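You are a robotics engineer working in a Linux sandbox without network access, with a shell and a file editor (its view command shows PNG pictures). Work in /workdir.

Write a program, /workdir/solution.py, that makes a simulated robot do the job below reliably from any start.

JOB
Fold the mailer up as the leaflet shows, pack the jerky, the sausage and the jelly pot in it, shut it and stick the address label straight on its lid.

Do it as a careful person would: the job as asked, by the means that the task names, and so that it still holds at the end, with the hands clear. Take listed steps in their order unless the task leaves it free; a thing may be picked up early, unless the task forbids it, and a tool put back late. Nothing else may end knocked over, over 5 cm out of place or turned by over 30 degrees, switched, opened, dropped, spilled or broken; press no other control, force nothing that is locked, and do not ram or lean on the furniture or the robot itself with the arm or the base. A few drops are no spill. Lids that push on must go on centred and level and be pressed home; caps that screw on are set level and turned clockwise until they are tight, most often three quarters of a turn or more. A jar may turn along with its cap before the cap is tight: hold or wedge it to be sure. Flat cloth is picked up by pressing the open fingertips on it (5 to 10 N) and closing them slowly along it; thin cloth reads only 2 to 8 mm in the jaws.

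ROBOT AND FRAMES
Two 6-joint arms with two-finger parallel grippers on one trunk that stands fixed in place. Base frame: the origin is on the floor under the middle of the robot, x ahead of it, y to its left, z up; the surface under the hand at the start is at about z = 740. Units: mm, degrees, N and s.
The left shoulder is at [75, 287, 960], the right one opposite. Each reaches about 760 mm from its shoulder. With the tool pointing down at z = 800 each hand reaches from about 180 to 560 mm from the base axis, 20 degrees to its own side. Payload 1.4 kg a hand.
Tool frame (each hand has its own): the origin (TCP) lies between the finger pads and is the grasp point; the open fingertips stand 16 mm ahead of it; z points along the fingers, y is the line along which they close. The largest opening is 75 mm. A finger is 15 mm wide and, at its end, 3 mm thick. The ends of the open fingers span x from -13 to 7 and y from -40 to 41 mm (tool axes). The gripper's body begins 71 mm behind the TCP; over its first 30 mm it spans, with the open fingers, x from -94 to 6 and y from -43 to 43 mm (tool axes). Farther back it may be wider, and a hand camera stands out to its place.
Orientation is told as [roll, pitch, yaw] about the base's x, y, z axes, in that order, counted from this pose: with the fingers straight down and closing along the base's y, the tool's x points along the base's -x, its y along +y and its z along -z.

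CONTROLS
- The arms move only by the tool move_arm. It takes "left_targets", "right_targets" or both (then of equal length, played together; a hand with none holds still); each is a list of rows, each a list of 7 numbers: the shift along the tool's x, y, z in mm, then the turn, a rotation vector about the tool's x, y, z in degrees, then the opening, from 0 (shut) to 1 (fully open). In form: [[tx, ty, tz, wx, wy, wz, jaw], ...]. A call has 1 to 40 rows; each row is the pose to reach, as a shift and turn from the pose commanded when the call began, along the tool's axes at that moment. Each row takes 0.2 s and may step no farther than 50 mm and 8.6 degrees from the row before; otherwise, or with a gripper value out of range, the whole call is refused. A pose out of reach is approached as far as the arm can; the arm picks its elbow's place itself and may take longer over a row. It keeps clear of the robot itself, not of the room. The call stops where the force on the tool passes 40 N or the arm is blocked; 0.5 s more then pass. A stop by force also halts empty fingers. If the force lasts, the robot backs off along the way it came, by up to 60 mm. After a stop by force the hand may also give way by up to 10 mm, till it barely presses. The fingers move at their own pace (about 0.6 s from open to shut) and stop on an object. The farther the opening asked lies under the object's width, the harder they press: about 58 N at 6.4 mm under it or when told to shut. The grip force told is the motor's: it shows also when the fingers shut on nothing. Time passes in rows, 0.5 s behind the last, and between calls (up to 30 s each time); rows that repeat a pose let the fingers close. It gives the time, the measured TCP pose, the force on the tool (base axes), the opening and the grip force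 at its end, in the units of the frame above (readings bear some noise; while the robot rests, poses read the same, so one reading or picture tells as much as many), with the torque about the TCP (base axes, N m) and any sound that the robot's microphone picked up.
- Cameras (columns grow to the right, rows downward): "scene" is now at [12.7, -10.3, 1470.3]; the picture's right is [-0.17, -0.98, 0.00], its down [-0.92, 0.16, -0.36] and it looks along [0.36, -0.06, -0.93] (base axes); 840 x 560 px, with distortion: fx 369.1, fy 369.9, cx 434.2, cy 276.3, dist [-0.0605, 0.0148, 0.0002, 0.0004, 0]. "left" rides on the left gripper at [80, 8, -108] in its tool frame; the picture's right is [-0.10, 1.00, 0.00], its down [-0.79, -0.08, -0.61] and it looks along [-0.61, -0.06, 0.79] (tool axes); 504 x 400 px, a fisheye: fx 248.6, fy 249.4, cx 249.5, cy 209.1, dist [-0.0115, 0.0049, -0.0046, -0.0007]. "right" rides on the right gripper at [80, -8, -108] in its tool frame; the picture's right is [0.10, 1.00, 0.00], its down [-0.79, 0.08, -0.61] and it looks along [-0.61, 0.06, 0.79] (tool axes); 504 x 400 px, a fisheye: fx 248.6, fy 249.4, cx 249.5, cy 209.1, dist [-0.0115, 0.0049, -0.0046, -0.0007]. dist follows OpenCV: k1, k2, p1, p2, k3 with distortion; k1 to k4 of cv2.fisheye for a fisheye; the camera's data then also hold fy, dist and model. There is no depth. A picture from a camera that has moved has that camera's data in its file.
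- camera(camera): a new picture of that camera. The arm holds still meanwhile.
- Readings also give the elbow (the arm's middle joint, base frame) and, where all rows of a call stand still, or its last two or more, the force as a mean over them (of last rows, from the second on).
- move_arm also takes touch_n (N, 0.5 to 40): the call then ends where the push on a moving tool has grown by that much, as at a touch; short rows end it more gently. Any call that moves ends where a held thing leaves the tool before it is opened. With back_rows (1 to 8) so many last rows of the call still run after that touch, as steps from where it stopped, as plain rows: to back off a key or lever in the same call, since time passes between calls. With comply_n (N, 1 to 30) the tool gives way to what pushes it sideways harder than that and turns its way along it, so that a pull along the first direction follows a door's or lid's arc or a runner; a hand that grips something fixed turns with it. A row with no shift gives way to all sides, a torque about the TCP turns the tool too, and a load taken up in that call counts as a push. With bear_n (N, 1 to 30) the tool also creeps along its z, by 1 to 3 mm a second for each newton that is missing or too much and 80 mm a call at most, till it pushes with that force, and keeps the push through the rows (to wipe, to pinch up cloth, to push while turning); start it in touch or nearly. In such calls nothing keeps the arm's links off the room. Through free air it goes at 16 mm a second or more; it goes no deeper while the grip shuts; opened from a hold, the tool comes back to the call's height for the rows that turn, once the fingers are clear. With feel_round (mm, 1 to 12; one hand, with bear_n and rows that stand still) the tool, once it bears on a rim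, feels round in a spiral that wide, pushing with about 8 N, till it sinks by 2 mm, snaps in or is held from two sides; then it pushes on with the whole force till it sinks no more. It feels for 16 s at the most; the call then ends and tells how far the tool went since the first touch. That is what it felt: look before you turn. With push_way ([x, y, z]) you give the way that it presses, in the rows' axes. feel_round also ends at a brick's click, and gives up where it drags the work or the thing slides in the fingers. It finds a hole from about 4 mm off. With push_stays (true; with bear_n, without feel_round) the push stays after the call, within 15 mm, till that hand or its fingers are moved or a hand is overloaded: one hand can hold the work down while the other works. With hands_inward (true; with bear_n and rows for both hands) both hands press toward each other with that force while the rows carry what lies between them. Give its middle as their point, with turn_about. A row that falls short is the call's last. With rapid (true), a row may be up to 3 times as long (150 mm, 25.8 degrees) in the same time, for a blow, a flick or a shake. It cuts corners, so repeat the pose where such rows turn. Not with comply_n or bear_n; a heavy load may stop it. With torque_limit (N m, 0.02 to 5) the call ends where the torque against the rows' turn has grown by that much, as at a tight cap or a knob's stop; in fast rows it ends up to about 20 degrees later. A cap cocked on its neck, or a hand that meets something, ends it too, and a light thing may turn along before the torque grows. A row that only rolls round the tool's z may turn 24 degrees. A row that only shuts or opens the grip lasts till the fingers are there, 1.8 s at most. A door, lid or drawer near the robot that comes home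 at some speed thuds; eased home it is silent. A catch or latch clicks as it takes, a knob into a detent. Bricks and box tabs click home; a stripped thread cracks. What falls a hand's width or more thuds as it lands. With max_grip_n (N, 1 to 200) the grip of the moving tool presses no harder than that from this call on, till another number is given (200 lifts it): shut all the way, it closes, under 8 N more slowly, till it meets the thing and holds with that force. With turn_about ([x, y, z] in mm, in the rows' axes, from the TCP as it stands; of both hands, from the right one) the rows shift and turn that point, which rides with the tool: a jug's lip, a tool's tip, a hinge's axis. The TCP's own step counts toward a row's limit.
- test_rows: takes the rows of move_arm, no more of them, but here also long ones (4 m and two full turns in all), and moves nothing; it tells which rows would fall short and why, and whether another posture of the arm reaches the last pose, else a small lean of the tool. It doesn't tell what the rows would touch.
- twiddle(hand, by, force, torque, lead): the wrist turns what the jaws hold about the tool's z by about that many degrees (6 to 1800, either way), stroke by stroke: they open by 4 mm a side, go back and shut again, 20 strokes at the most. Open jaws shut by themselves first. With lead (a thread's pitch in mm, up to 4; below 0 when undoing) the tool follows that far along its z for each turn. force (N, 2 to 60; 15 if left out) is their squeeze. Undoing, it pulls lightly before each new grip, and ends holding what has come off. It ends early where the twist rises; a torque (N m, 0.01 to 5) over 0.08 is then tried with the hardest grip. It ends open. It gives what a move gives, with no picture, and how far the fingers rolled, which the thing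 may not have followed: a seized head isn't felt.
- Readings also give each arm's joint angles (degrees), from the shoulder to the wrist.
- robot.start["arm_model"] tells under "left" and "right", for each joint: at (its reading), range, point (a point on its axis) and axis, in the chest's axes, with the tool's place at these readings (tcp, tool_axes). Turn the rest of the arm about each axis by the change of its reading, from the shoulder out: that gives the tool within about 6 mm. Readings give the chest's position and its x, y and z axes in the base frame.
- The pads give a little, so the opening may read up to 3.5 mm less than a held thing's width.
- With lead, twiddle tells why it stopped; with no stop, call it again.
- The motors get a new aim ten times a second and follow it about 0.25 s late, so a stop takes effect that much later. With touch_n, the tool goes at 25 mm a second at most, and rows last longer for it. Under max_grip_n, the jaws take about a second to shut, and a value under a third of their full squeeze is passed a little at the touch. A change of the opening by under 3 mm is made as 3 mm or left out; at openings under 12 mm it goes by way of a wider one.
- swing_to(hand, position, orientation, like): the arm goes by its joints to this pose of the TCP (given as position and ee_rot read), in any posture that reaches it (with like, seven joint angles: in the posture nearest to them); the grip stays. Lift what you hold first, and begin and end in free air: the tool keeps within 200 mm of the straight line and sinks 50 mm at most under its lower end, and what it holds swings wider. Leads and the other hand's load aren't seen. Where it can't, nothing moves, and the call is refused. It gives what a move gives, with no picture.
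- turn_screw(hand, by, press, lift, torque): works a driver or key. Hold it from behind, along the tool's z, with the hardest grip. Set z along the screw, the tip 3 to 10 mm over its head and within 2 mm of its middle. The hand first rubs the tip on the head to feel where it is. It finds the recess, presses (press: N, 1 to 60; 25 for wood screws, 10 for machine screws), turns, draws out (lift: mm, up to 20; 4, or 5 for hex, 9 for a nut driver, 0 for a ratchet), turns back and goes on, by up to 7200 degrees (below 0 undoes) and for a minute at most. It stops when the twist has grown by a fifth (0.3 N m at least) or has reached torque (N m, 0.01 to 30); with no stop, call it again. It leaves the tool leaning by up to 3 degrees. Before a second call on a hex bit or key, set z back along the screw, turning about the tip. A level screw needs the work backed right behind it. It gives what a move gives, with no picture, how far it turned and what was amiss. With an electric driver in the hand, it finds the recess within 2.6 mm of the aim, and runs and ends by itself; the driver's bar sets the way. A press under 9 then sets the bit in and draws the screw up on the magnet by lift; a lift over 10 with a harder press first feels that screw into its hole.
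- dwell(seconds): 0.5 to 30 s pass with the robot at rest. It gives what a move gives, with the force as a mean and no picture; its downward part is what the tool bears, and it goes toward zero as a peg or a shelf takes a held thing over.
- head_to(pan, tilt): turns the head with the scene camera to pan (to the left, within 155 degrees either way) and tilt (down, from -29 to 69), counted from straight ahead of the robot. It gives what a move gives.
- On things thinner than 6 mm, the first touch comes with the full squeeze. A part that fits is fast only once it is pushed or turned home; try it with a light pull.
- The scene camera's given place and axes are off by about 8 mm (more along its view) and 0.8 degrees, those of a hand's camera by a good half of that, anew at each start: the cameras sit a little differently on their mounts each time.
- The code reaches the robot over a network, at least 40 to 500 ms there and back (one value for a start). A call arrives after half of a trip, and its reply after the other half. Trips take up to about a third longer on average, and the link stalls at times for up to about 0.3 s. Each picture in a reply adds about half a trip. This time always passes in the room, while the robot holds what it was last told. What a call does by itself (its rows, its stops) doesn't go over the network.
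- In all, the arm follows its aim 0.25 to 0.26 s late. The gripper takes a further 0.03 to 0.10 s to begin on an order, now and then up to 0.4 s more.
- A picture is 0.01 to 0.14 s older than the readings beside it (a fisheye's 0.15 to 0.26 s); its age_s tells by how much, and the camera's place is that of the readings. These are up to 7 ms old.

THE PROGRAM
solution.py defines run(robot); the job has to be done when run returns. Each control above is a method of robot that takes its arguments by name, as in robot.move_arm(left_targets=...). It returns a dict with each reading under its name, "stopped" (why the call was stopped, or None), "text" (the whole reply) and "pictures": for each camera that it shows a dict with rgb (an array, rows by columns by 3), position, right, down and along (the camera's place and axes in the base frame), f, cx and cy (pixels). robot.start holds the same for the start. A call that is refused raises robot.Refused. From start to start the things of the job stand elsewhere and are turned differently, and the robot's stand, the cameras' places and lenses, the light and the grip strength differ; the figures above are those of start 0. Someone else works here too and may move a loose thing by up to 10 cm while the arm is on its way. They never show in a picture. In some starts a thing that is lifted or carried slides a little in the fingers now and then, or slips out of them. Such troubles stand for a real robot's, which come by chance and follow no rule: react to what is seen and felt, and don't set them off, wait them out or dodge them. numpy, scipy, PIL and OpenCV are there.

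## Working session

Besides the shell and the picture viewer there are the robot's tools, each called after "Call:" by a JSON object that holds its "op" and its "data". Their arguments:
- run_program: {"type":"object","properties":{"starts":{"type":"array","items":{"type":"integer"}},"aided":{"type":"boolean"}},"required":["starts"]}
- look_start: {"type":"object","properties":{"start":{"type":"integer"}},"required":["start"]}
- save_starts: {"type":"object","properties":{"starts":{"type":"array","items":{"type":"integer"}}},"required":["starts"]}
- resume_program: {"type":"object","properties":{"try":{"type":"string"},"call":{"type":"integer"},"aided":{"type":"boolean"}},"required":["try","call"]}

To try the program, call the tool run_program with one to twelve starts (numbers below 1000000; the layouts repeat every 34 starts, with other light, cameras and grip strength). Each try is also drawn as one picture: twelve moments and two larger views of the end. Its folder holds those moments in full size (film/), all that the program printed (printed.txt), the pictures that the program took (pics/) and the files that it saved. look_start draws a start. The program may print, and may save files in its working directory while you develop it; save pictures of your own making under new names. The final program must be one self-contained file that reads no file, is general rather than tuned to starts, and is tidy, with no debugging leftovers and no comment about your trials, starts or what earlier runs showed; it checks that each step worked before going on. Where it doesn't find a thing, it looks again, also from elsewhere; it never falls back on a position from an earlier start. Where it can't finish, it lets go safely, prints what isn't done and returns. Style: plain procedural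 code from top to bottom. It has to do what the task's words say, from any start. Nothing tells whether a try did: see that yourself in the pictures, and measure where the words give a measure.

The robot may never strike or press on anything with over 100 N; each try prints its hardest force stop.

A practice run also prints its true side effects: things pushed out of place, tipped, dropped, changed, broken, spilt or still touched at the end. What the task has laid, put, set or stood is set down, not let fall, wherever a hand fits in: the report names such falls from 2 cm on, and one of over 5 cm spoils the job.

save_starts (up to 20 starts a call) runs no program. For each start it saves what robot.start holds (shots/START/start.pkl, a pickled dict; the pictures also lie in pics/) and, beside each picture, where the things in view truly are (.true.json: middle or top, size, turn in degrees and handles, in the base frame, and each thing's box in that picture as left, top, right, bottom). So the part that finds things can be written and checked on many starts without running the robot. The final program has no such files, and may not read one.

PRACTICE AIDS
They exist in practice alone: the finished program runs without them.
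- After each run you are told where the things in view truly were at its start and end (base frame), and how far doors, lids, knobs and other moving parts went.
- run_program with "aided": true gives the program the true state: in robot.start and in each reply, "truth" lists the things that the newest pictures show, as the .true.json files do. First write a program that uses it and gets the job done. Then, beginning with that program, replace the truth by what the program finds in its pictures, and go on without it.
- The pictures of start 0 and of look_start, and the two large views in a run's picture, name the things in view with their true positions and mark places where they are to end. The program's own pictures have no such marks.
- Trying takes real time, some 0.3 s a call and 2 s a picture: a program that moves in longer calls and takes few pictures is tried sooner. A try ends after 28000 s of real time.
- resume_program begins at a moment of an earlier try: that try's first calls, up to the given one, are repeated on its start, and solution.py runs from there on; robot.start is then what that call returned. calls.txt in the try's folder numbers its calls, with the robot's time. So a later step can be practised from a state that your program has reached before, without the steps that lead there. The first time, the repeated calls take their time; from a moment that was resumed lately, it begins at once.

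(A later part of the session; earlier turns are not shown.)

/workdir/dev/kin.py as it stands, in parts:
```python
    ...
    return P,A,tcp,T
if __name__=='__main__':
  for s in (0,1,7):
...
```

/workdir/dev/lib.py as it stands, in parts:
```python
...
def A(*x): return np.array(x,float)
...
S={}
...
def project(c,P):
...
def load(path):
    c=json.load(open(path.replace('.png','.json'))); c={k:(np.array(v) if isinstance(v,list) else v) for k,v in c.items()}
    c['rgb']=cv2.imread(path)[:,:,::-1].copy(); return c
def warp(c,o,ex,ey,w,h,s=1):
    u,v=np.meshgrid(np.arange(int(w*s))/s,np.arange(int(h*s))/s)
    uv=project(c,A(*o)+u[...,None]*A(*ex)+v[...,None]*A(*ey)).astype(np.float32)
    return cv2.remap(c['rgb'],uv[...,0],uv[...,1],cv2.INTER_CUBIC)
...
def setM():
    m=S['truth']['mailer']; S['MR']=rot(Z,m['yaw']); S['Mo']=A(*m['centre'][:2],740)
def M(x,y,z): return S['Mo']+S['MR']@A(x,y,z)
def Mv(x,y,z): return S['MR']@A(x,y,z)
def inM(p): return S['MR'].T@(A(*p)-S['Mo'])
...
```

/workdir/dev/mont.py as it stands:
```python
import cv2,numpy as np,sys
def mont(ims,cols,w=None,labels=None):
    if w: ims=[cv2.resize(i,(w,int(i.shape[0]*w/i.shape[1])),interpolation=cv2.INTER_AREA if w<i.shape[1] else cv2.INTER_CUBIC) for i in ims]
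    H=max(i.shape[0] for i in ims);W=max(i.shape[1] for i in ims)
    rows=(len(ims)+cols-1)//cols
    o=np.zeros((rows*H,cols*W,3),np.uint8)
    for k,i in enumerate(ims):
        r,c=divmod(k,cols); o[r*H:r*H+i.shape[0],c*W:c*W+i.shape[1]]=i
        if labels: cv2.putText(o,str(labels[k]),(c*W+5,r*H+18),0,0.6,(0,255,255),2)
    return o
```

Call:
{"op": "run_program", "data": {"starts": [4,17,22], "aided": true}}

```text
start 4: the program ran to its end; ended at 160 s after 116 calls; force stops 0; side effects: none; picture: runs/075_start4/film.png
truly, at the start (base frame, mm): mailer middle [367.0, 103.0, 741.0], turned -165.0 degrees; jerky middle [301.0, 339.0, 750.0], turned 35.0 degrees; mailer inside top [368.0, 99.0, 743.0], turned -165.0 degrees; sausage middle [457.0, 437.0, 758.0], turned 39.0 degrees; jelly pot middle [333.0, 439.0, 759.0], turned 72.0 degrees; address label middle [386.0, -324.0, 815.0], turned -109.0 degrees; label feeder middle [425.0, -337.0, 777.0], turned -109.0 degrees; mailer front wall middle [343.0, 195.0, 741.0], turned to 0.0 degrees (shut 90.0, open 0.0); mailer left front ear middle [465.0, 226.0, 741.0], turned to -0.0 degrees (shut 90.0, open 0.0); mailer right front ear middle [223.0, 163.0, 741.0], turned to -0.0 degrees (shut 90.0, open 0.0); mailer tuck flap middle [438.0, -169.0, 741.0], turned to -0.0 degrees (shut 90.0, open 0.0); mailer right lid wing middle [304.0, -111.0, 741.0], turned to 0.0 degrees (shut 90.0, open 0.0); mailer left outer wall middle [499.0, 137.0, 741.0], turned to 0.0 degrees (shut 90.0, open 0.0); mailer right outer wall middle [236.0, 69.0, 741.0], turned to -0.0 degrees (shut 90.0, open 0.0); mailer left wall top middle [535.0, 146.0, 741.0], turned to 0.0 degrees (shut 90.0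, open 0.0); mailer right wall top middle [200.0, 59.0, 741.0], turned to -0.0 degrees (shut 90.0, open 0.0)
truly, at the end (base frame, mm): mailer middle [367.0, 103.0, 741.0], turned -165.0 degrees; jerky middle [301.0, 339.0, 750.0], turned 35.0 degrees; mailer inside top [368.0, 99.0, 743.0], turned -165.0 degrees; sausage middle [457.0, 437.0, 758.0], turned 39.0 degrees; jelly pot middle [333.0, 439.0, 759.0], turned 72.0 degrees; address label middle [386.0, -324.0, 815.0], turned -109.0 degrees; label feeder middle [425.0, -337.0, 777.0], turned -109.0 degrees; mailer front wall middle [343.0, 195.0, 741.0], turned to 0.0 degrees (shut 90.0, open 0.0); mailer left front ear middle [465.0, 226.0, 741.0], turned to -0.0 degrees (shut 90.0, open 0.0); mailer right front ear middle [223.0, 163.0, 741.0], turned to -0.0 degrees (shut 90.0, open 0.0); mailer tuck flap middle [438.0, -169.0, 741.0], turned to -0.0 degrees (shut 90.0, open 0.0); mailer right lid wing middle [304.0, -111.0, 741.0], turned to 0.0 degrees (shut 90.0, open 0.0); mailer left outer wall middle [499.0, 137.0, 741.0], turned to 0.0 degrees (shut 90.0, open 0.0); mailer right outer wall middle [236.0, 69.0, 741.0], turned to -0.0 degrees (shut 90.0, open 0.0); mailer lid middle [415.0, -82.0, 741.0], turned to -0.0 degrees (shut 90.0, open 0.0); mailer left wall top middle [535.0, 146.0, 741.0], turned to 0.0 degrees (shut 90.0, open 0.0)
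truly, parts that move: mailer front wall turns from 90 (shut) to 0 (open) degrees: 0 at the start, 0 to 0 on the way, 0 at the end; mailer left front ear turns from 90 (shut) to 0 (open) degrees: -0 at the start, -0 to -0 on the way, -0 at the end; mailer right front ear turns from 90 (shut) to 0 (open) degrees: -0 at the start, -0 to -0 on the way, -0 at the end; mailer tuck flap turns from 90 (shut) to 0 (open) degrees: -0 at the start, -0 to -0 on the way, -0 at the end; mailer right lid wing turns from 90 (shut) to 0 (open) degrees: 0 at the start, 0 to 0 on the way, 0 at the end; mailer left outer wall turns from 90 (shut) to 0 (open) degrees: 0 at the start, 0 to 0 on the way, 0 at the end; mailer right outer wall turns from 90 (shut) to 0 (open) degrees: -0 at the start, -0 to -0 on the way, -0 at the end; mailer left wall top turns from 90 (shut) to 0 (open) degrees: 0 at the start, 0 to 0 on the way, 0 at the end

start 17: the program ran to its end; ended at 175 s after 116 calls; force stops 0; side effects: none; picture: runs/075_start17/film.png
truly, at the start (base frame, mm): mailer middle [416.0, -15.0, 741.0], turned -80.0 degrees; jerky middle [565.0, 290.0, 750.0], turned 145.0 degrees; mailer inside top [420.0, -14.0, 743.0], turned -80.0 degrees; sausage middle [371.0, 314.0, 758.0], turned -15.0 degrees; jelly pot middle [398.0, 399.0, 759.0], turned -57.0 degrees; address label middle [595.0, -261.0, 815.0], turned -126.0 degrees; mailer left inner wall middle [381.0, 193.0, 741.0], turned to 0.0 degrees (shut 90.0, open 0.0); mailer left wall top middle [387.0, 156.0, 741.0], turned to 0.0 degrees (shut 90.0, open 0.0); mailer left outer wall middle [393.0, 119.0, 741.0], turned to 0.0 degrees (shut 90.0, open 0.0); mailer left front ear middle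 [302.0, 93.0, 741.0], turned to -0.0 degrees (shut 90.0, open 0.0); mailer left back ear middle [488.0, 124.0, 741.0], turned to 0.0 degrees (shut 90.0, open 0.0); mailer front wall middle [322.0, -31.0, 741.0], turned to 0.0 degrees (shut 90.0, open 0.0); mailer right inner wall middle [451.0, -222.0, 741.0], turned to 0.0 degrees (shut 90.0, open 0.0); mailer right front ear middle [343.0, -154.0, 741.0], turned to -0.0 degrees (shut 90.0, open 0.0); mailer left lid wing middle [585.0, 131.0, 741.0], turned to 0.0 degrees (shut 90.0, open 0.0); mailer right wall top middle [445.0, -186.0, 741.0], turned to 0.0 degrees (shut 90.0, open 0.0)
truly, at the end (base frame, mm): mailer middle [416.0, -15.0, 741.0], turned -80.0 degrees; jerky middle [565.0, 290.0, 750.0], turned 145.0 degrees; mailer inside top [420.0, -14.0, 743.0], turned -80.0 degrees; sausage middle [371.0, 314.0, 758.0], turned -15.0 degrees; jelly pot middle [398.0, 399.0, 759.0], turned -57.0 degrees; address label middle [595.0, -261.0, 815.0], turned -126.0 degrees; mailer left inner wall middle [381.0, 193.0, 741.0], turned to 0.0 degrees (shut 90.0, open 0.0); mailer right inner wall middle [451.0, -222.0, 741.0], turned to 0.0 degrees (shut 90.0, open 0.0); mailer right front ear middle [343.0, -154.0, 741.0], turned to -0.0 degrees (shut 90.0, open 0.0); mailer right wall top middle [445.0, -186.0, 741.0], turned to 0.0 degrees (shut 90.0, open 0.0); mailer left wall top middle [387.0, 156.0, 741.0], turned to 0.0 degrees (shut 90.0, open 0.0); mailer right outer wall middle [439.0, -148.0, 741.0], turned to 0.0 degrees (shut 90.0, open 0.0); mailer left outer wall middle [393.0, 119.0, 741.0], turned to 0.0 degrees (shut 90.0, open 0.0); mailer left front ear middle [302.0, 93.0, 741.0], turned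 to -0.0 degrees (shut 90.0, open 0.0); label feeder middle [629.0, -285.0, 777.0], turned -126.0 degrees; mailer left back ear middle [488.0, 124.0, 741.0], turned to 0.0 degrees (shut 90.0, open 0.0)
truly, parts that move: mailer left inner wall turns from 90 (shut) to 0 (open) degrees: 0 at the start, 0 to 0 on the way, 0 at the end; mailer left wall top turns from 90 (shut) to 0 (open) degrees: 0 at the start, 0 to 0 on the way, 0 at the end; mailer left outer wall turns from 90 (shut) to 0 (open) degrees: 0 at the start, 0 to 0 on the way, 0 at the end; mailer left front ear turns from 90 (shut) to 0 (open) degrees: -0 at the start, -0 to -0 on the way, -0 at the end; mailer left back ear turns from 90 (shut) to 0 (open) degrees: 0 at the start, 0 to 0 on the way, 0 at the end; mailer front wall turns from 90 (shut) to 0 (open) degrees: 0 at the start, 0 to 0 on the way, 0 at the end; mailer right inner wall turns from 90 (shut) to 0 (open) degrees: 0 at the start, 0 to 0 on the way, 0 at the end; mailer right front ear turns from 90 (shut) to 0 (open) degrees: -0 at the start, -0 to -0 on the way, -0 at the end

start 22: the program ran to its end; ended at 161 s after 116 calls; force stops 0; side effects: none; picture: runs/075_start22/film.png
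truly, at the start (base frame, mm): mailer middle [369.0, -66.0, 741.0], turned -97.0 degrees; jerky middle [688.0, 123.0, 750.0], turned 118.0 degrees; mailer inside top [373.0, -67.0, 743.0], turned -97.0 degrees; sausage middle [394.0, 423.0, 758.0], turned -101.0 degrees; jelly pot middle [535.0, 221.0, 759.0], turned 132.0 degrees; address label middle [440.0, -423.0, 815.0], turned -92.0 degrees; mailer front wall middle [274.0, -55.0, 741.0], turned to 0.0 degrees (shut 90.0, open 0.0); mailer right front ear middle [260.0, -180.0, 741.0], turned to -0.0 degrees (shut 90.0, open 0.0); mailer right outer wall middle [353.0, -201.0, 741.0], turned to 0.0 degrees (shut 90.0, open 0.0); mailer right wall top middle [349.0, -239.0, 741.0], turned to 0.0 degrees (shut 90.0, open 0.0); mailer back wall middle [464.0, -78.0, 741.0], turned to -0.0 degrees (shut 90.0, open 0.0); mailer left front ear middle [290.0, 69.0, 741.0], turned to -0.0 degrees (shut 90.0, open 0.0); mailer right back ear middle [448.0, -202.0, 741.0], turned to 0.0 degrees (shut 90.0, open 0.0); mailer left outer wall middle [385.0, 68.0, 741.0], turned to 0.0 degrees (shut 90.0, open 0.0); mailer left inner wall middle [394.0, 143.0, 741.0], turned to 0.0 degrees (shut 90.0, open 0.0); mailer right inner wall middle [344.0, -276.0, 741.0], turned to 0.0 degrees (shut 90.0, open 0.0)
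truly, at the end (base frame, mm): mailer middle [369.0, -66.0, 741.0], turned -97.0 degrees; jerky middle [688.0, 123.0, 750.0], turned 118.0 degrees; mailer inside top [373.0, -67.0, 743.0], turned -97.0 degrees; sausage middle [394.0, 423.0, 758.0], turned -101.0 degrees; jelly pot middle [535.0, 221.0, 759.0], turned 132.0 degrees; address label middle [440.0, -423.0, 815.0], turned -92.0 degrees; label feeder middle [481.0, -424.0, 777.0], turned -92.0 degrees; mailer right inner wall middle [344.0, -276.0, 741.0], turned to 0.0 degrees (shut 90.0, open 0.0); mailer right wall top middle [349.0, -239.0, 741.0], turned to 0.0 degrees (shut 90.0, open 0.0); mailer right outer wall middle [353.0, -201.0, 741.0], turned to 0.0 degrees (shut 90.0, open 0.0); mailer right front ear middle [260.0, -180.0, 741.0], turned to -0.0 degrees (shut 90.0, open 0.0); mailer right back ear middle [448.0, -202.0, 741.0], turned to 0.0 degrees (shut 90.0, open 0.0); mailer left inner wall middle [394.0, 143.0, 741.0], turned to 0.0 degrees (shut 90.0, open 0.0); mailer left wall top middle [389.0, 106.0, 741.0], turned to 0.0 degrees (shut 90.0, open 0.0); mailer right lid wing middle [545.0, -203.0, 741.0], turned to 0.0 degrees (shut 90.0, open 0.0); mailer left front ear middle [290.0, 69.0, 741.0], turned to -0.0 degrees (shut 90.0, open 0.0)
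truly, parts that move: mailer front wall turns from 90 (shut) to 0 (open) degrees: 0 at the start, 0 to 0 on the way, 0 at the end; mailer right front ear turns from 90 (shut) to 0 (open) degrees: -0 at the start, -0 to -0 on the way, -0 at the end; mailer right outer wall turns from 90 (shut) to 0 (open) degrees: 0 at the start, 0 to 0 on the way, 0 at the end; mailer right wall top turns from 90 (shut) to 0 (open) degrees: 0 at the start, 0 to 0 on the way, 0 at the end; mailer back wall turns from 90 (shut) to 0 (open) degrees: -0 at the start, -0 to -0 on the way, -0 at the end; mailer left front ear turns from 90 (shut) to 0 (open) degrees: -0 at the start, -0 to -0 on the way, -0 at the end; mailer right back ear turns from 90 (shut) to 0 (open) degrees: 0 at the start, 0 to 0 on the way, 0 at the end; mailer left outer wall turns from 90 (shut) to 0 (open) degrees: 0 at the start, 0 to 0 on the way, 0 at the end
```

```bash
cd /workdir; ls runs/075_start17; python dev/v.py 075_start17 -n 20 -k 5 -w 380 >/dev/null; python - <<'E'
import pickle
d=pickle.load(open('runs/075_start17/cal.pkl','rb'))
print(d['D'][1]['r']); print({k:v for k,v in d['D'][1]['pic'].items() if k!='rgb'})
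for k,t in d['truth'].items(): print(t)
E
```

```text
cal.pkl
calls.txt
film
film.png
pics
printed.txt
solution.py
{'stopped': None, 'text': "time: 3.4\nleft_position: [300.5, 399.3, 996.2]\nleft_ee_rot: [0.0, 0.4, 0.2]\nleft_wrist_force: [0.2, -0.9, -0.7]\nleft_moment: [-0.01, -0.04, 0.0]\nleft_finger_gap: 74.9\nleft_gripper_force: 0.0\nleft_joint angles: [-19.2, 6.8, 0.0, 93.8, 79.8, 90.2, -19.0]\nleft_elbow: [107.9, 317.0, 1221.8]\nright_position: [297.6, -400.8, 998.1]\nright_ee_rot: [-0.2, 0.0, 0.0]\nright_wrist_force: [-3.1, -0.1, -1.0]\nright_moment: [-0.04, 0.01, 0.01]\nright_finger_gap: 74.9\nright_gripper_force: 0.0\nright_joint angles: [-19.6, 5.9, 0.0, 94.3, 79.8, 90.2, -19.6]\nright_elbow: [104.0, -316.0, 1222.9]\nright joints allow a turn about the tool's z of: [140.0, -100.0]\nchest position: [-0.0, 0.0, 959.9]\nchest axes: [[1.0, 0.0, 0.0], [0.0, 1.0, 0.0], [0.0, 0.0, 1.0]]\nhead pan, tilt: [6.9, 58.9]", 'time': 3.4, 'left_position': [300.5, 399.3, 996.2], 'left_ee_rot': [0.0, 0.4, 0.2], 'left_wrist_force': [0.2, -0.9, -0.7], 'left_moment': [-0.01, -0.04, 0.0], 'left_finger_gap': 74.9, 'left_gripper_force': 0.0, 'left_joint angles': [-19.2, 6.8, 0.0, 93.8, 79.8, 90.2, -19.0], 'left_elbow': [107.9, 317.0, 1221.8], 'right_position': [297.6, -400.8, 998.1], 'right_ee_rot': [-0.2, 0.0, 0.0], 'right_wrist_force': [-3.1, -0.1, -1.0], 'right_moment': [-0.04, 0.01, 0.01], 'right_finger_gap': 74.9, 'right_gripper_force': 0.0, 'right_joint angles': [-19.6, 5.9, 0.0, 94.3, 79.8, 90.2, -19.6], 'right_elbow': [104.0, -316.0, 1222.9], "right joints allow a turn about the tool's z of": [140.0, -100.0], 'chest position': [-0.0, 0.0, 959.9], 'chest axes': [[1.0, 0.0, 0.0], [0.0, 1.0, 0.0], [0.0, 0.0, 1.0]], 'head pan, tilt': [6.9, 58.9]}
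{'position': array([ 221.3,  405.4, 1105.1]), 'right': array([9.340e-02, 9.957e-01, 2.000e-04]), 'down': array([ 0.7921, -0.0745,  0.6058]), 'along': array([ 0.6031, -0.0564, -0.7956]), 'f': 248.6, 'cx': 249.5, 'cy': 209.1, 'fy': 249.4, 'dist': array([-0.0115,  0.0049, -0.0046, -0.0007]), 'model': 'fisheye', 'age_s': 0.191}
{'name': 'mailer', 'centre': [416.0, -15.0, 741.0], 'size': [201.0, 123.0, 3.0], 'yaw': -80.0, 'tilt': 0, 'foot_top_z': [740.0, 743.0]}
{'name': 'jerky', 'centre': [565.0, 290.0, 750.0], 'size': [100.0, 52.0, 20.0], 'yaw': 145.0, 'tilt': 0, 'foot_top_z': [740.0, 760.0]}
{'name': 'mailer inside', 'top': [420.0, -14.0, 743.0], 'size': [157.0, 96.0], 'yaw': -80.0}
{'name': 'sausage', 'centre': [371.0, 314.0, 758.0], 'size': [140.0, 38.0, 36.0], 'yaw': -15.0, 'tilt': 0, 'foot_top_z': [740.0, 776.0]}
{'name': 'jelly pot', 'centre': [398.0, 399.0, 759.0], 'size': [46.0, 46.0, 38.0], 'yaw': -57.0, 'tilt': 0, 'foot_top_z': [740.0, 778.0]}
{'name': 'address label', 'centre': [595.0, -261.0, 815.0], 'size': [60.0, 84.0, 0.0], 'yaw': -126.0, 'tilt': 0, 'foot_top_z': [814.0, 816.0]}
{'name': 'mailer left inner wall', 'centre': [381.0, 193.0, 741.0], 'handles': [[376.0, 219.0, 741.0]], 'moves': 'turns', 'axis': [0.99, 0.17, 0.0], 'pivot': [386.0, 159.0, 741.0], 'now': 0.0, 'shut_open': [90.0, 0.0]}
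{'name': 'mailer left wall top', 'centre': [387.0, 156.0, 741.0], 'moves': 'turns', 'axis': [0.99, 0.17, 0.0], 'pivot': [388.0, 153.0, 741.0], 'now': 0.0, 'shut_open': [90.0, 0.0]}
{'name': 'mailer left outer wall', 'centre': [393.0, 119.0, 741.0], 'moves': 'turns', 'axis': [0.99, 0.17, 0.0], 'pivot': [399.0, 85.0, 741.0], 'now': 0.0, 'shut_open': [90.0, 0.0]}
{'name': 'mailer left front ear', 'centre': [302.0, 93.0, 741.0], 'handles': [[302.0, 115.0, 741.0]], 'moves': 'turns', 'axis': [0.99, 0.17, 0.0], 'pivot': [304.0, 65.0, 741.0], 'now': -0.0, 'shut_open': [90.0, 0.0]}
{'name': 'mailer left back ear', 'centre': [488.0, 124.0, 741.0], 'handles': [[481.0, 145.0, 741.0]], 'moves': 'turns', 'axis': [0.99, 0.17, 0.0], 'pivot': [495.0, 98.0, 741.0], 'now': 0.0, 'shut_open': [90.0, 0.0]}
{'name': 'mailer front wall', 'centre': [322.0, -31.0, 741.0], 'moves': 'turns', 'axis': [-0.17, 0.99, 0.0], 'pivot': [355.0, -25.0, 741.0], 'now': 0.0, 'shut_open': [90.0, 0.0]}
{'name': 'mailer right inner wall', 'centre': [451.0, -222.0, 741.0], 'handles': [[455.0, -248.0, 741.0]], 'moves': 'turns', 'axis': [-0.99, -0.17, 0.0], 'pivot': [445.0, -189.0, 741.0], 'now': 0.0, 'shut_open': [90.0, 0.0]}
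{'name': 'mailer right front ear', 'centre': [343.0, -154.0, 741.0], 'handles': [[351.0, -175.0, 741.0]], 'moves': 'turns', 'axis': [-0.99, -0.17, 0.0], 'pivot': [337.0, -127.0, 741.0], 'now': -0.0, 'shut_open': [90.0, 0.0]}
{'name': 'mailer left lid wing', 'centre': [585.0, 131.0, 741.0], 'handles': [[593.0, 159.0, 741.0]], 'moves': 'turns', 'axis': [0.99, 0.17, 0.0], 'pivot': [587.0, 105.0, 741.0], 'now': 0.0, 'shut_open': [90.0, 0.0]}
{'name': 'mailer right wall top', 'centre': [445.0, -186.0, 741.0], 'moves': 'turns', 'axis': [-0.99, -0.17, 0.0], 'pivot': [444.0, -182.0, 741.0], 'now': 0.0, 'shut_open': [90.0, 0.0]}
{'name': 'mailer right outer wall', 'centre': [439.0, -148.0, 741.0], 'moves': 'turns', 'axis': [-0.99, -0.17, 0.0], 'pivot': [433.0, -114.0, 741.0], 'now': 0.0, 'shut_open': [90.0, 0.0]}
{'name': 'label feeder', 'centre': [629.0, -285.0, 777.0], 'size': [120.0, 118.0, 75.0], 'yaw': -126.0, 'tilt': 0, 'foot_top_z': [740.0, 815.0]}
{'name': 'mailer back wall', 'centre': [511.0, 1.0, 741.0], 'moves': 'turns', 'axis': [0.17, -0.99, 0.0], 'pivot': [477.0, -4.0, 741.0], 'now': -0.0, 'shut_open': [90.0, 0.0]}
{'name': 'mailer right back ear', 'centre': [530.0, -122.0, 741.0], 'handles': [[530.0, -144.0, 741.0]], 'moves': 'turns', 'axis': [-0.99, -0.17, 0.0], 'pivot': [528.0, -95.0, 741.0], 'now': 0.0, 'shut_open': [90.0, 0.0]}
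{'name': 'mailer lid', 'centre': [604.0, 17.0, 741.0], 'moves': 'turns', 'axis': [0.17, -0.99, 0.0], 'pivot': [545.0, 7.0, 741.0], 'now': -0.0, 'shut_open': [90.0, 0.0]}
{'name': 'mailer tuck flap', 'centre': [693.0, 32.0, 741.0], 'handles': [[716.0, 36.0, 741.0]], 'moves': 'turns', 'axis': [0.17, -0.99, 0.0], 'pivot': [662.0, 27.0, 741.0], 'now': -0.0, 'shut_open': [90.0, 0.0]}
{'name': 'mailer right lid wing', 'centre': [623.0, -97.0, 741.0], 'handles': [[640.0, -120.0, 741.0]], 'moves': 'turns', 'axis': [-0.99, -0.17, 0.0], 'pivot': [617.0, -71.0, 741.0], 'now': 0.0, 'shut_open': [90.0, 0.0]}
```

View /workdir/dev/a.png

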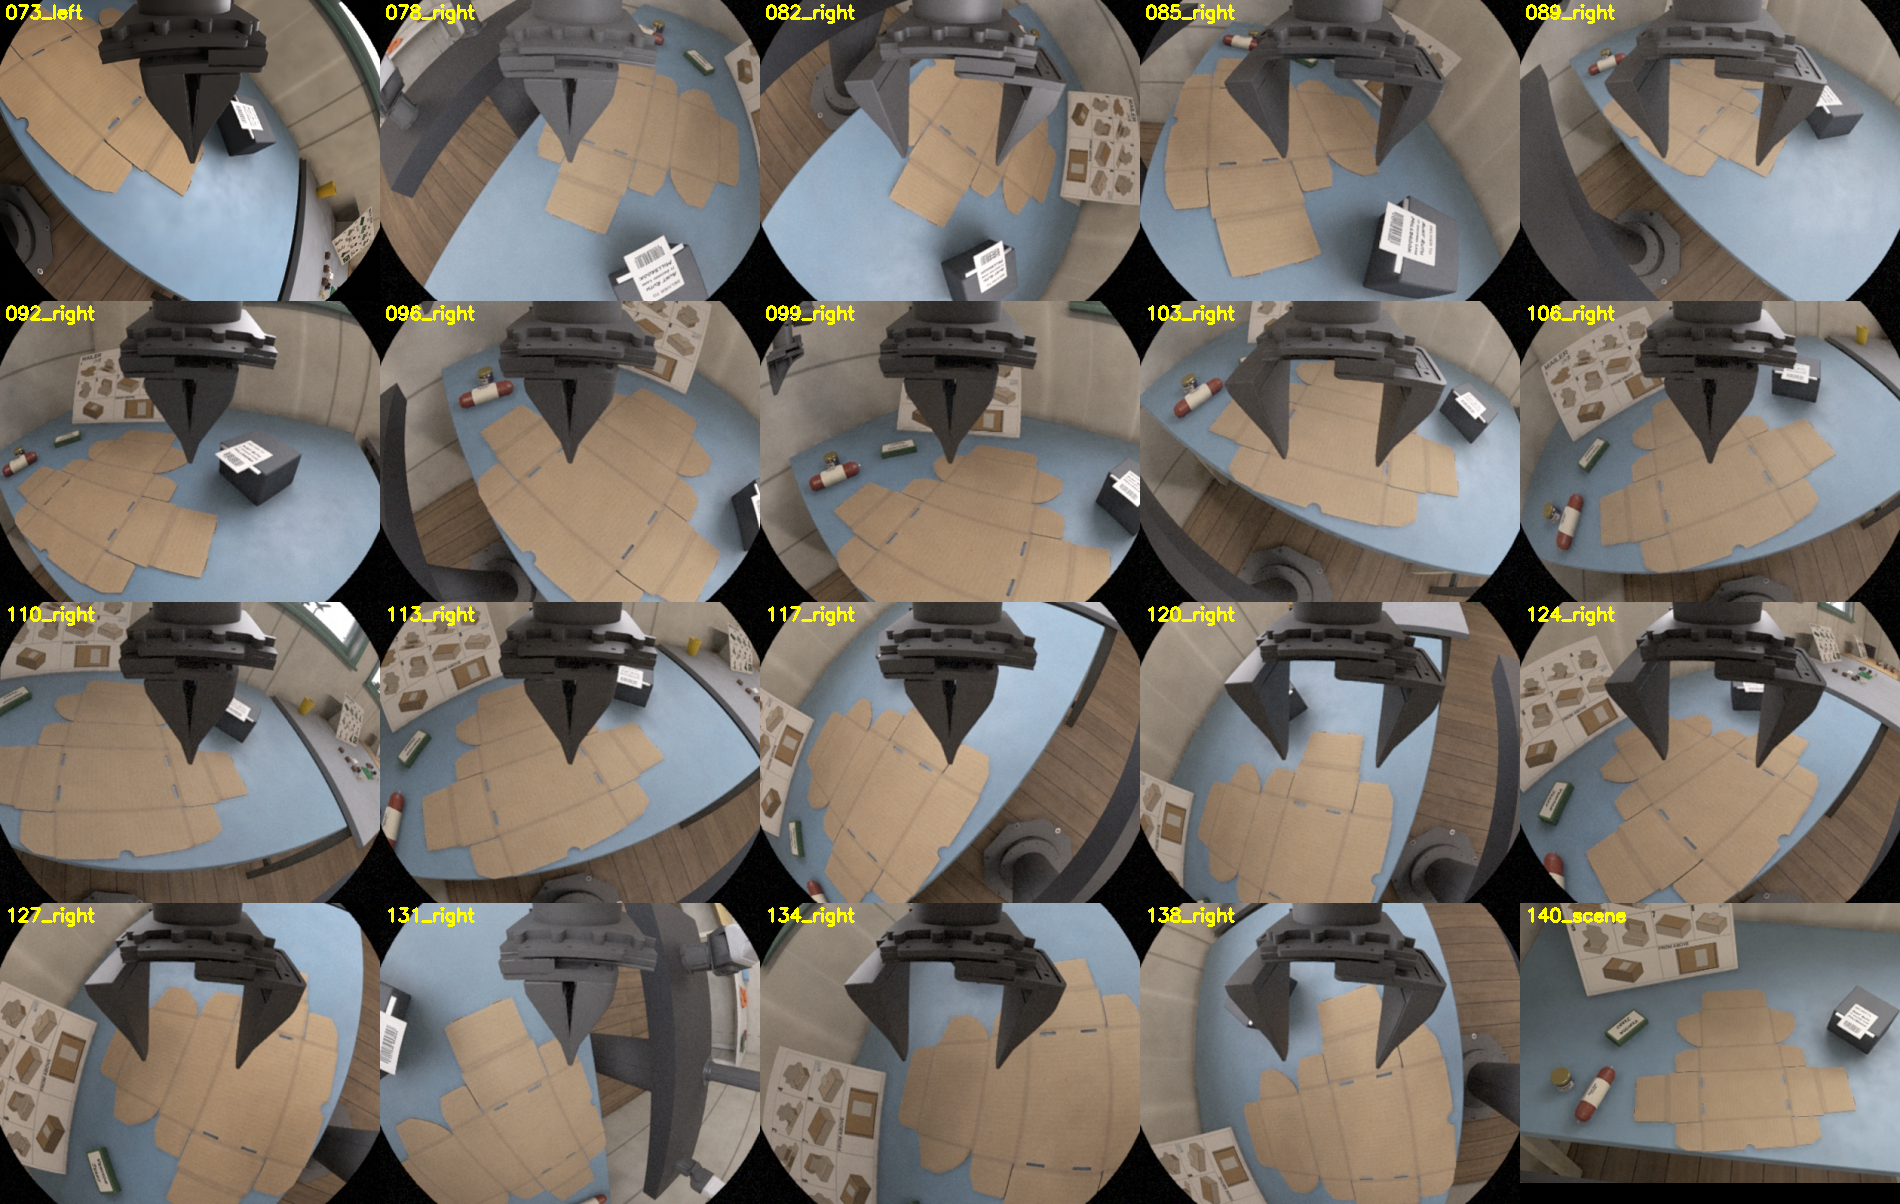

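```bash
cd /workdir; cat > dev/t5.py <<'E'
import sys; sys.path.insert(0,'/workdir/dev')
from lib import *
import glob
np.set_printoptions(precision=2)
for s in range(34):
    st=pickle.load(open(f'shots/{s}/start.pkl','rb')); T={}
    for f in glob.glob(f'shots/{s}/pics/*.true.json'):
        for t in json.load(open(f))['things']: T[t['name']]=t
    S['truth']=T; setM(); o=f"{s} {st['head pan, tilt']}"
    for n,c in st['pictures'].items():
        im=cv2.GaussianBlur(c['rgb'].astype(np.float32),(0,0),1.2)+1
        L=np.log(im[...,0]/im[...,2]); G=np.log(im[...,1])-.5*np.log(im[...,0]*im[...,2])
        ok=im.sum(2)>60
        h,e=np.histogram(L[ok],np.arange(-1.2,1.5,.02)); h=np.convolve(h,np.hanning(5),'same'); e=e[:-1]+.01
        t=e[np.argmax(h*(e<-.15))]
        uv=project(c,np.array([M(x,y,3) for x in range(-80,81,10) for y in range(-110,280,10)])).round().astype(int)
        k=(uv[:,0]>0)&(uv[:,1]>0)&(uv[:,0]<im.shape[1])&(uv[:,1]<im.shape[0]); uv=uv[k]; l=L[uv[:,1],uv[:,0]]; k=l>t+.7
        o+=f" | {n[0]} t{t:.2f} g{np.median(G[abs(L-t)<.05]):.2f} v{np.median(im[abs(L-t)<.05][:,1]):.0f} "+(f"c{np.median(l[k]):.2f} d{np.median(l[k])-t:.2f} g{np.median(G[uv[k,1],uv[k,0]]):.2f}" if k.sum()>20 else '')
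    print(o)
E
python dev/t5.py
```

```text
0 [-10.0, 68.8] | s t-0.19 g0.04 v105 c0.52 d0.71 g0.03 | r t-0.23 g0.04 v120 c0.60 d0.83 g0.05 | l t-0.25 g0.03 v80 c0.53 d0.78 g0.03
1 [-4.3, 58.3] | s t-0.21 g0.06 v93 c0.61 d0.82 g0.07 | r t-0.17 g0.06 v137 c0.67 d0.84 g0.08 | l t-0.17 g0.06 v88 c0.65 d0.82 g0.07
2 [-5.5, 63.5] | s t-0.17 g0.02 v95 c0.69 d0.86 g0.03 | r t-0.17 g0.03 v92 c0.67 d0.84 g0.04 | l t-0.19 g0.05 v88 c0.62 d0.81 g0.05
3 [-12.1, 63.9] | s t-0.17 g0.08 v106 c0.64 d0.81 g0.09 | r t-0.21 g0.05 v116 c0.61 d0.82 g0.07 | l t-0.17 g0.06 v107 c0.64 d0.81 g0.07
4 [1.0, 64.7] | s t-0.29 g0.05 v101 c0.53 d0.82 g0.06 | r t-0.23 g0.04 v132 c0.60 d0.83 g0.05 | l t-0.27 g0.05 v82 c0.53 d0.80 g0.05
5 [2.8, 62.3] | s t-0.17 g0.02 v82 c0.65 d0.82 g0.03 | r t-0.23 g0.02 v108 c0.62 d0.85 g0.03 | l t-0.17 g0.02 v89 c0.68 d0.85 g0.03
6 [-2.5, 55.9] | s t-0.23 g0.04 v90 c0.58 d0.81 g0.04 | r t-0.19 g0.02 v147 c0.62 d0.81 g0.04 | l t-0.21 g0.04 v96 c0.61 d0.82 g0.05
7 [-4.2, 68.4] | s t-0.33 g0.04 v79 c0.49 d0.82 g0.04 | r t-0.35 g0.03 v93 c0.47 d0.82 g0.03 | l t-0.23 g0.02 v87 c0.56 d0.79 g0.02
8 [-2.8, 68.8] | s t-0.25 g0.03 v80 c0.57 d0.82 g0.03 | r t-0.23 g0.05 v96 c0.59 d0.82 g0.05 | l t-0.21 g0.04 v78 c0.59 d0.80 g0.04
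9 [14.7, 53.4] | s t-0.29 g0.04 v115 c0.52 d0.81 g0.06 | r t-0.27 g0.03 v159 c0.53 d0.80 g0.04 | l t-0.25 g0.04 v101 c0.49 d0.74 g0.04
10 [1.3, 64.0] | s t-0.23 g0.02 v105 c0.70 d0.93 g0.04 | r t-0.27 g0.02 v108 c0.65 d0.92 g0.05 | l t-0.25 g0.05 v82 c0.56 d0.81 g0.04
11 [13.1, 63.8] | s t-0.21 g0.02 v118 c0.63 d0.84 g0.04 | r t-0.17 g0.02 v135 c0.67 d0.84 g0.04 | l t-0.17 g0.05 v80 c0.65 d0.82 g0.05
12 [-0.4, 58.8] | s t-0.21 g0.04 v106 c0.61 d0.82 g0.05 | r t-0.21 g0.04 v151 c0.61 d0.82 g0.06 | l t-0.17 g0.04 v115 c0.65 d0.82 g0.05
13 [2.3, 61.6] | s t-0.17 g0.05 v116 c0.70 d0.87 g0.07 | r t-0.17 g0.05 v127 c0.61 d0.78 g0.08 | l t-0.23 g0.05 v117 c0.55 d0.78 g0.07
14 [5.2, 60.9] | s t-0.17 g0.06 v88 c0.64 d0.81 g0.07 | r t-0.23 g0.04 v76 c0.62 d0.85 g0.05 | l t-0.17 g0.04 v96 c0.63 d0.80 g0.05
15 [-3.4, 59.9] | s t-1.19 gnan vnan c0.68 d1.87 g0.02 | r t-0.17 g0.03 v116 c0.69 d0.86 g0.04 | l t-1.19 gnan vnan c0.73 d1.92 g0.02
16 [-19.0, 59.8] | s t-0.17 g0.03 v72 c0.60 d0.77 g0.03 | r t-0.19 g0.02 v162 c0.66 d0.85 g0.03 | l t-0.17 g0.04 v79 c0.61 d0.78 g0.03
17 [6.9, 58.9] | s t-0.21 g0.02 v118 c0.56 d0.77 g0.04 | r t-0.25 g0.01 v168 c0.51 d0.76 g0.02 | l t-0.29 g0.02 v99 c0.49 d0.78 g0.04
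18 [-5.7, 58.4] | s t-0.17 g0.02 v106 c0.62 d0.79 g0.03 | r t-0.17 g0.02 v135 c0.63 d0.80 g0.04 | l t-0.17 g0.04 v99 c0.59 d0.76 g0.05
19 [-5.3, 64.4] | s t-0.17 g0.05 v70 c0.61 d0.78 g0.05 | r t-0.21 g0.05 v74 c0.57 d0.78 g0.06 | l t-0.19 g0.03 v110 c0.64 d0.83 g0.05
20 [-8.1, 68.8] | s t-0.19 g0.03 v129 c0.56 d0.75 g0.05 | r t-0.21 g0.03 v139 c0.55 d0.76 g0.06 | l t-0.17 g0.04 v111 c0.57 d0.74 g0.06
21 [0.8, 62.1] | s t-0.17 g0.03 v106 c0.68 d0.85 g0.04 | r t-0.23 g0.02 v118 c0.64 d0.87 g0.03 | l t-0.17 g0.02 v91 c0.68 d0.85 g0.03
22 [3.3, 58.5] | s t-0.29 g0.04 v86 c0.53 d0.82 g0.05 | r t-0.23 g0.04 v108 c0.57 d0.80 g0.05 | l t-0.31 g0.05 v95 c0.49 d0.80 g0.05
23 [2.3, 56.9] | s t-0.33 g0.06 v127 c0.43 d0.76 g0.08 | r t-0.21 g0.04 v177 c0.56 d0.77 g0.06 | l t-0.21 g0.07 v148 c0.52 d0.73 g0.08
24 [-22.6, 67.0] | s t-0.17 g0.05 v91 c0.73 d0.90 g0.06 | r t-0.17 g0.04 v93 c0.72 d0.89 g0.06 | l t-0.27 g0.07 v85 c0.55 d0.82 g0.07
25 [-8.5, 62.7] | s t-0.21 g0.04 v96 c0.60 d0.81 g0.04 | r t-0.27 g0.05 v120 c0.53 d0.80 g0.06 | l t-0.21 g0.04 v97 c0.59 d0.80 g0.05
26 [3.0, 61.1] | s t-0.23 g0.04 v105 c0.57 d0.80 g0.05 | r t-0.21 g0.03 v114 c0.59 d0.80 g0.05 | l t-0.31 g0.06 v110 c0.47 d0.78 g0.07
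27 [0.5, 60.9] | s t-0.23 g0.04 v89 c0.58 d0.81 g0.05 | r t-0.21 g0.04 v119 c0.59 d0.80 g0.05 | l t-0.21 g0.04 v91 c0.58 d0.79 g0.05
28 [-1.6, 61.2] | s t-0.19 g0.05 v101 c0.64 d0.83 g0.06 | r t-0.19 g0.04 v113 c0.64 d0.83 g0.05 | l t-0.17 g0.06 v100 c0.62 d0.79 g0.07
29 [10.6, 59.6] | s t-0.23 g0.03 v76 c0.60 d0.83 g0.05 | r t-0.17 g0.01 v129 c0.68 d0.85 g0.03 | l t-0.19 g0.03 v89 c0.62 d0.81 g0.03
30 [3.1, 63.3] | s t-0.19 g0.03 v98 c0.64 d0.83 g0.04 | r t-0.17 g0.02 v102 c0.67 d0.84 g0.04 | l t-0.17 g0.04 v75 c0.69 d0.86 g0.05
31 [3.9, 53.3] | s t-0.17 g0.05 v137 c0.78 d0.95 g0.07 | r t-1.19 gnan vnan c0.82 d2.01 g0.05 | l t-0.17 g0.06 v85 c0.65 d0.82 g0.06
32 [0.0, 61.8] | s t-0.17 g0.06 v92 c0.66 d0.83 g0.07 | r t-0.17 g0.05 v110 c0.68 d0.85 g0.07 | l t-0.17 g0.06 v85 c0.69 d0.86 g0.06
33 [11.4, 63.0] | s t-0.25 g0.02 v114 c0.64 d0.89 g0.04 | r t-0.21 g0.05 v88 c0.60 d0.81 g0.06 | l t-0.19 g0.05 v84 c0.58 d0.77 g0.05
numpy/_core/fromnumeric.py:3860: RuntimeWarning: Mean of empty slice.
  return _methods._mean(a, axis=axis, dtype=dtype,
numpy/_core/_methods.py:144: RuntimeWarning: invalid value encountered in divide
  ret = ret.dtype.type(ret / rcount)
```

```bash
cd /workdir; cat > dev/flat.py <<'E'
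import sys; sys.path.insert(0,'/workdir/dev')
from lib import *
from scipy.optimize import least_squares
from scipy.ndimage import map_coordinates
half=[(12,-130),(97,-130),(140,-126),(156,-110),(156,-66),(172,-63),(177,-58),(245,-56),(245,56),(177,58),(172,63),(156,66),(156,110),(140,126),(97,130),(120,140),(142,160),(150,190),(150,222),(90,244),(85,252),(85,295),(70,313),(0,313)]
OUT=np.array(half+[(-x,y) for x,y in half[-2::-1]],float)
def samples(poly,step=5):
    P=[];N=[]
    for a,b in zip(poly[:-1],poly[1:]):
        L=np.linalg.norm(b-a); n=int(L//step)
        for f in (np.arange(n)+.5)/max(n,1): P.append(a+(b-a)*f); N.append(A((b-a)[1],-(b-a)[0])/L)
    return np.array(P),np.array(N)
def tone(c):
    im=cv2.GaussianBlur(c['rgb'].astype(np.float32),(0,0),.8)+1
    L=np.log(im[...,0]/im[...,2]); ok=im.sum(2)>90
    t=np.percentile(cv2.blur(L,(7,7))[ok],6)
    return (L-t)/.8,im[...,0]-np.exp(t)*im[...,2]
def moved(c,x):
    c=dict(c); R=Rot.from_rotvec(x[3:],degrees=True).as_matrix()
    c['position']=c['position']+x[:3]
    for k in('right','down','along'): c[k]=R@c[k]
    return c
def edges(W,g,uv,n,reach):
    s=np.arange(-reach-4,reach+4.1,.5); P=uv[:,None]+s[None,:,None]*n[:,None]
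    w=map_coordinates(W,[P[...,1],P[...,0]],order=1,cval=.5); G=map_coordinates(g,[P[...,1],P[...,0]],order=1)
    ins=np.minimum(w[:,:-14],w[:,2:-12]); out=np.maximum(w[:,12:-2],w[:,14:]); d=G[:,5:-9]-G[:,9:-5]; s=s[7:-7]
    ok=(ins>.72)&(out<.25)
    peak=ok[:,1:-1]&(d[:,1:-1]>=d[:,:-2])&(d[:,1:-1]>d[:,2:])
    i=np.argmin(np.where(peak,abs(s[1:-1]),999),1); r=np.arange(len(uv)); f=peak[r,i]; i+=1
    a,b,c=d[r,i-1],d[r,i],d[r,i+1]
    return f,s[i]+.25*(a-c)/np.minimum(a-2*b+c,-1e-6)
def fitcam(c,Mo,MR,poly=OUT,x=None):
    W,g=tone(c); P,N=samples(poly); x=np.zeros(6) if x is None else x
    Pw=Mo+np.c_[P,np.full(len(P),3)]@MR.T; Nw=np.c_[N,np.zeros(len(P))]@MR.T
    near=((c['position']-Pw)*Nw).sum(1)>0; Pw[near,2]-=3
    for reach in(35,25,15,8,4,3,3):
        cc=moved(c,x); uv=project(cc,Pw); t=project(cc,Pw+np.cross(Z,Nw))-uv; n=np.c_[t[:,1],-t[:,0]]; n/=np.linalg.norm(n,axis=1)[:,None]
        n*=np.sign(((project(cc,Pw+Nw)-uv)*n).sum(1))[:,None]
        f,s=edges(W,g,uv,n,reach); tgt=(uv*n).sum(1)+s
        res=lambda x:np.r_[((project(moved(c,x),Pw[f])*n[f]).sum(1)-tgt[f]),x/A(10,10,10,4,4,4)*(reach/6)]
        o=least_squares(res,x,loss='cauchy',f_scale=reach/5); x=o.x
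    r=o.fun[:-6]
    return x,dict(P=P[f],N=N[f],Pw=Pw[f],n=n[f],tgt=tgt[f],uv=uv[f]+n[f]*s[f,None],r=r,near=near[f])
if __name__=='__main__':
  acc=0;wt=0
  for st in(4,17,22):
    d=pickle.load(open(f'runs/075_start{st}/cal.pkl','rb')); S['truth']=d['truth']; setM()
    for e in d['D']:
        c=e['pic']; x,o=fitcam(c,S['Mo'],S['MR']); e['x']=x; e['o']=o
        if st==4: print(e['cam'],x,len(o['r']),'%.2f'%np.median(abs(o['r'])))
        if e['cam']!='scene' and len(o['r'])>110:
            cc=moved(c,x); im=warp(cc,M(-270,330,3),Mv(1,0,0),Mv(0,-1,0),540,480,3).astype(np.float32)+1
            L=np.log(im[...,0]/im[...,2]); t=np.percentile(L[im.sum(2)>90],8); w=(L-t)/.8
            good=cv2.erode(cv2.morphologyEx(((w>.75)|(w<.17)).astype(np.uint8),cv2.MORPH_CLOSE,np.ones((15,15))),np.ones((25,25)))
            u,v=np.meshgrid(np.arange(1620)/3-270,330-np.arange(1440)/3); D=np.stack([u,v,u*0],-1)-inM(cc['position']); k=good*(D[...,2]**2/(D**2).sum(2)**2*1e4)**3
            im=im/np.median(im[w>.8][:,0])*200
            acc=acc+im*k[...,None]; wt=wt+k
    pickle.dump(d,open(f'dev/cal{st}.pkl','wb'))
  im=(acc/(wt[...,None]+1e-12)).clip(0,255).astype(np.uint8)[...,::-1].copy(); cv2.imwrite('dev/avg.png',im)
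  cv2.polylines(im,[(np.c_[OUT[:,0]+270,330-OUT[:,1]]*3).round().astype(np.int32)],False,(0,0,255),1); cv2.imwrite('dev/a.png',im)
E
time python dev/flat.py
```

```text
scene [-12.8 -10.7 -22.1  -0.   -1.2   1.1] 287 0.26
left [-9.1  7.3  8.  -3.  -0.7  1.6] 239 0.16
right [-4.5 -4.  -5.5 -0.5 -2.9  0.8] 240 0.21
left [12.5  8.9 -3.4 -0.3  2.8  1.7] 213 0.36
left [ 2.2  9.4 -1.7 -1.6  2.1  0.6] 221 0.18
left [ 4.8 10.6 -0.1 -1.4  2.3  1.7] 236 0.24
left [10.8  9.5 -1.2 -0.2  3.   1.2] 179 0.21
left [ 0.8 11.5 -1.4 -1.9  1.9  0.7] 257 0.26
left [4.3 9.8 0.7 0.  2.5 0.9] 174 0.33
left [ 1.7  9.7  4.1 -1.   2.3  1.7] 220 0.32
left [ 2.1 11.8  3.5 -1.1  2.4  1.4] 202 0.31
left [-1.9  9.3  5.7 -1.9  1.6  1.8] 204 0.33
left [-1.4 11.4  2.3 -0.8  2.4  1. ] 219 0.33
left [-2.3 10.4  4.1 -1.5  1.9  1.4] 191 0.25
left [-7.8  5.4  8.6 -2.3  0.9  1.6] 205 0.25
left [-9.2  8.9  3.3 -1.6  1.5  0.9] 224 0.25
left [-3.7 11.7  0.2 -0.2  2.1  0.8] 191 0.30
left [-11.2   5.6   3.3  -1.3   1.4   0.7] 236 0.24
left [-9.7  5.6  3.3 -1.7  1.6  0.1] 172 0.17
left [-12.1   5.6   4.2  -1.7   1.2   0.1] 203 0.27
left [-0.   1.6  9.5 -1.1  1.5  2.1] 209 0.35
right [-3.1  3.6 -0.4  1.8 -1.2  0.5] 245 0.34
right [-1.1  3.5 -0.9  1.5 -1.7  1. ] 151 0.13
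right [-3.   0.5  0.   1.4 -1.6  1.4] 199 0.19
right [ 1.2  2.5  0.   1.5 -1.8  0.7] 204 0.29
right [-0.3  1.2  0.6  1.3 -2.2  1.1] 231 0.27
right [-1.4  0.8 -3.3  2.2 -0.4  0.7] 177 0.20
right [-5.1  2.2 -4.2  1.9 -0.7  1. ] 233 0.36
right [ 1.3  0.5  1.   0.8 -2.4  0.7] 236 0.27
right [-0.5  0.2 -2.1  1.1 -2.2  1. ] 193 0.24
right [-5.1 -2.  -6.   1.9 -1.7  1. ] 138 0.18
right [-3.4 -0.2 -5.6  1.5 -2.1  1.3] 166 0.19
right [-3.1  0.3 -5.2  1.2 -1.7  0.8] 213 0.31
right [-5.  -0.3 -3.9  0.1 -2.6  0.7] 228 0.26
right [-6.6  1.  -5.8  1.  -1.9  0.9] 229 0.29
right [-6.2  0.3 -5.4  0.7 -2.2  0.9] 250 0.32
right [-5.3 -0.9 -3.9  0.1 -2.5  0.6] 218 0.25
right [-6.3 -1.7 -4.2  0.7 -2.1  0.7] 222 0.27
right [-9.5 -0.9 -4.2  0.7 -2.4  0.9] 173 0.36
scene [-12.8 -10.8 -22.   -0.   -1.2   1.1] 287 0.26
real	0m49.586s
user	0m57.117s
sys	0m6.390s
```

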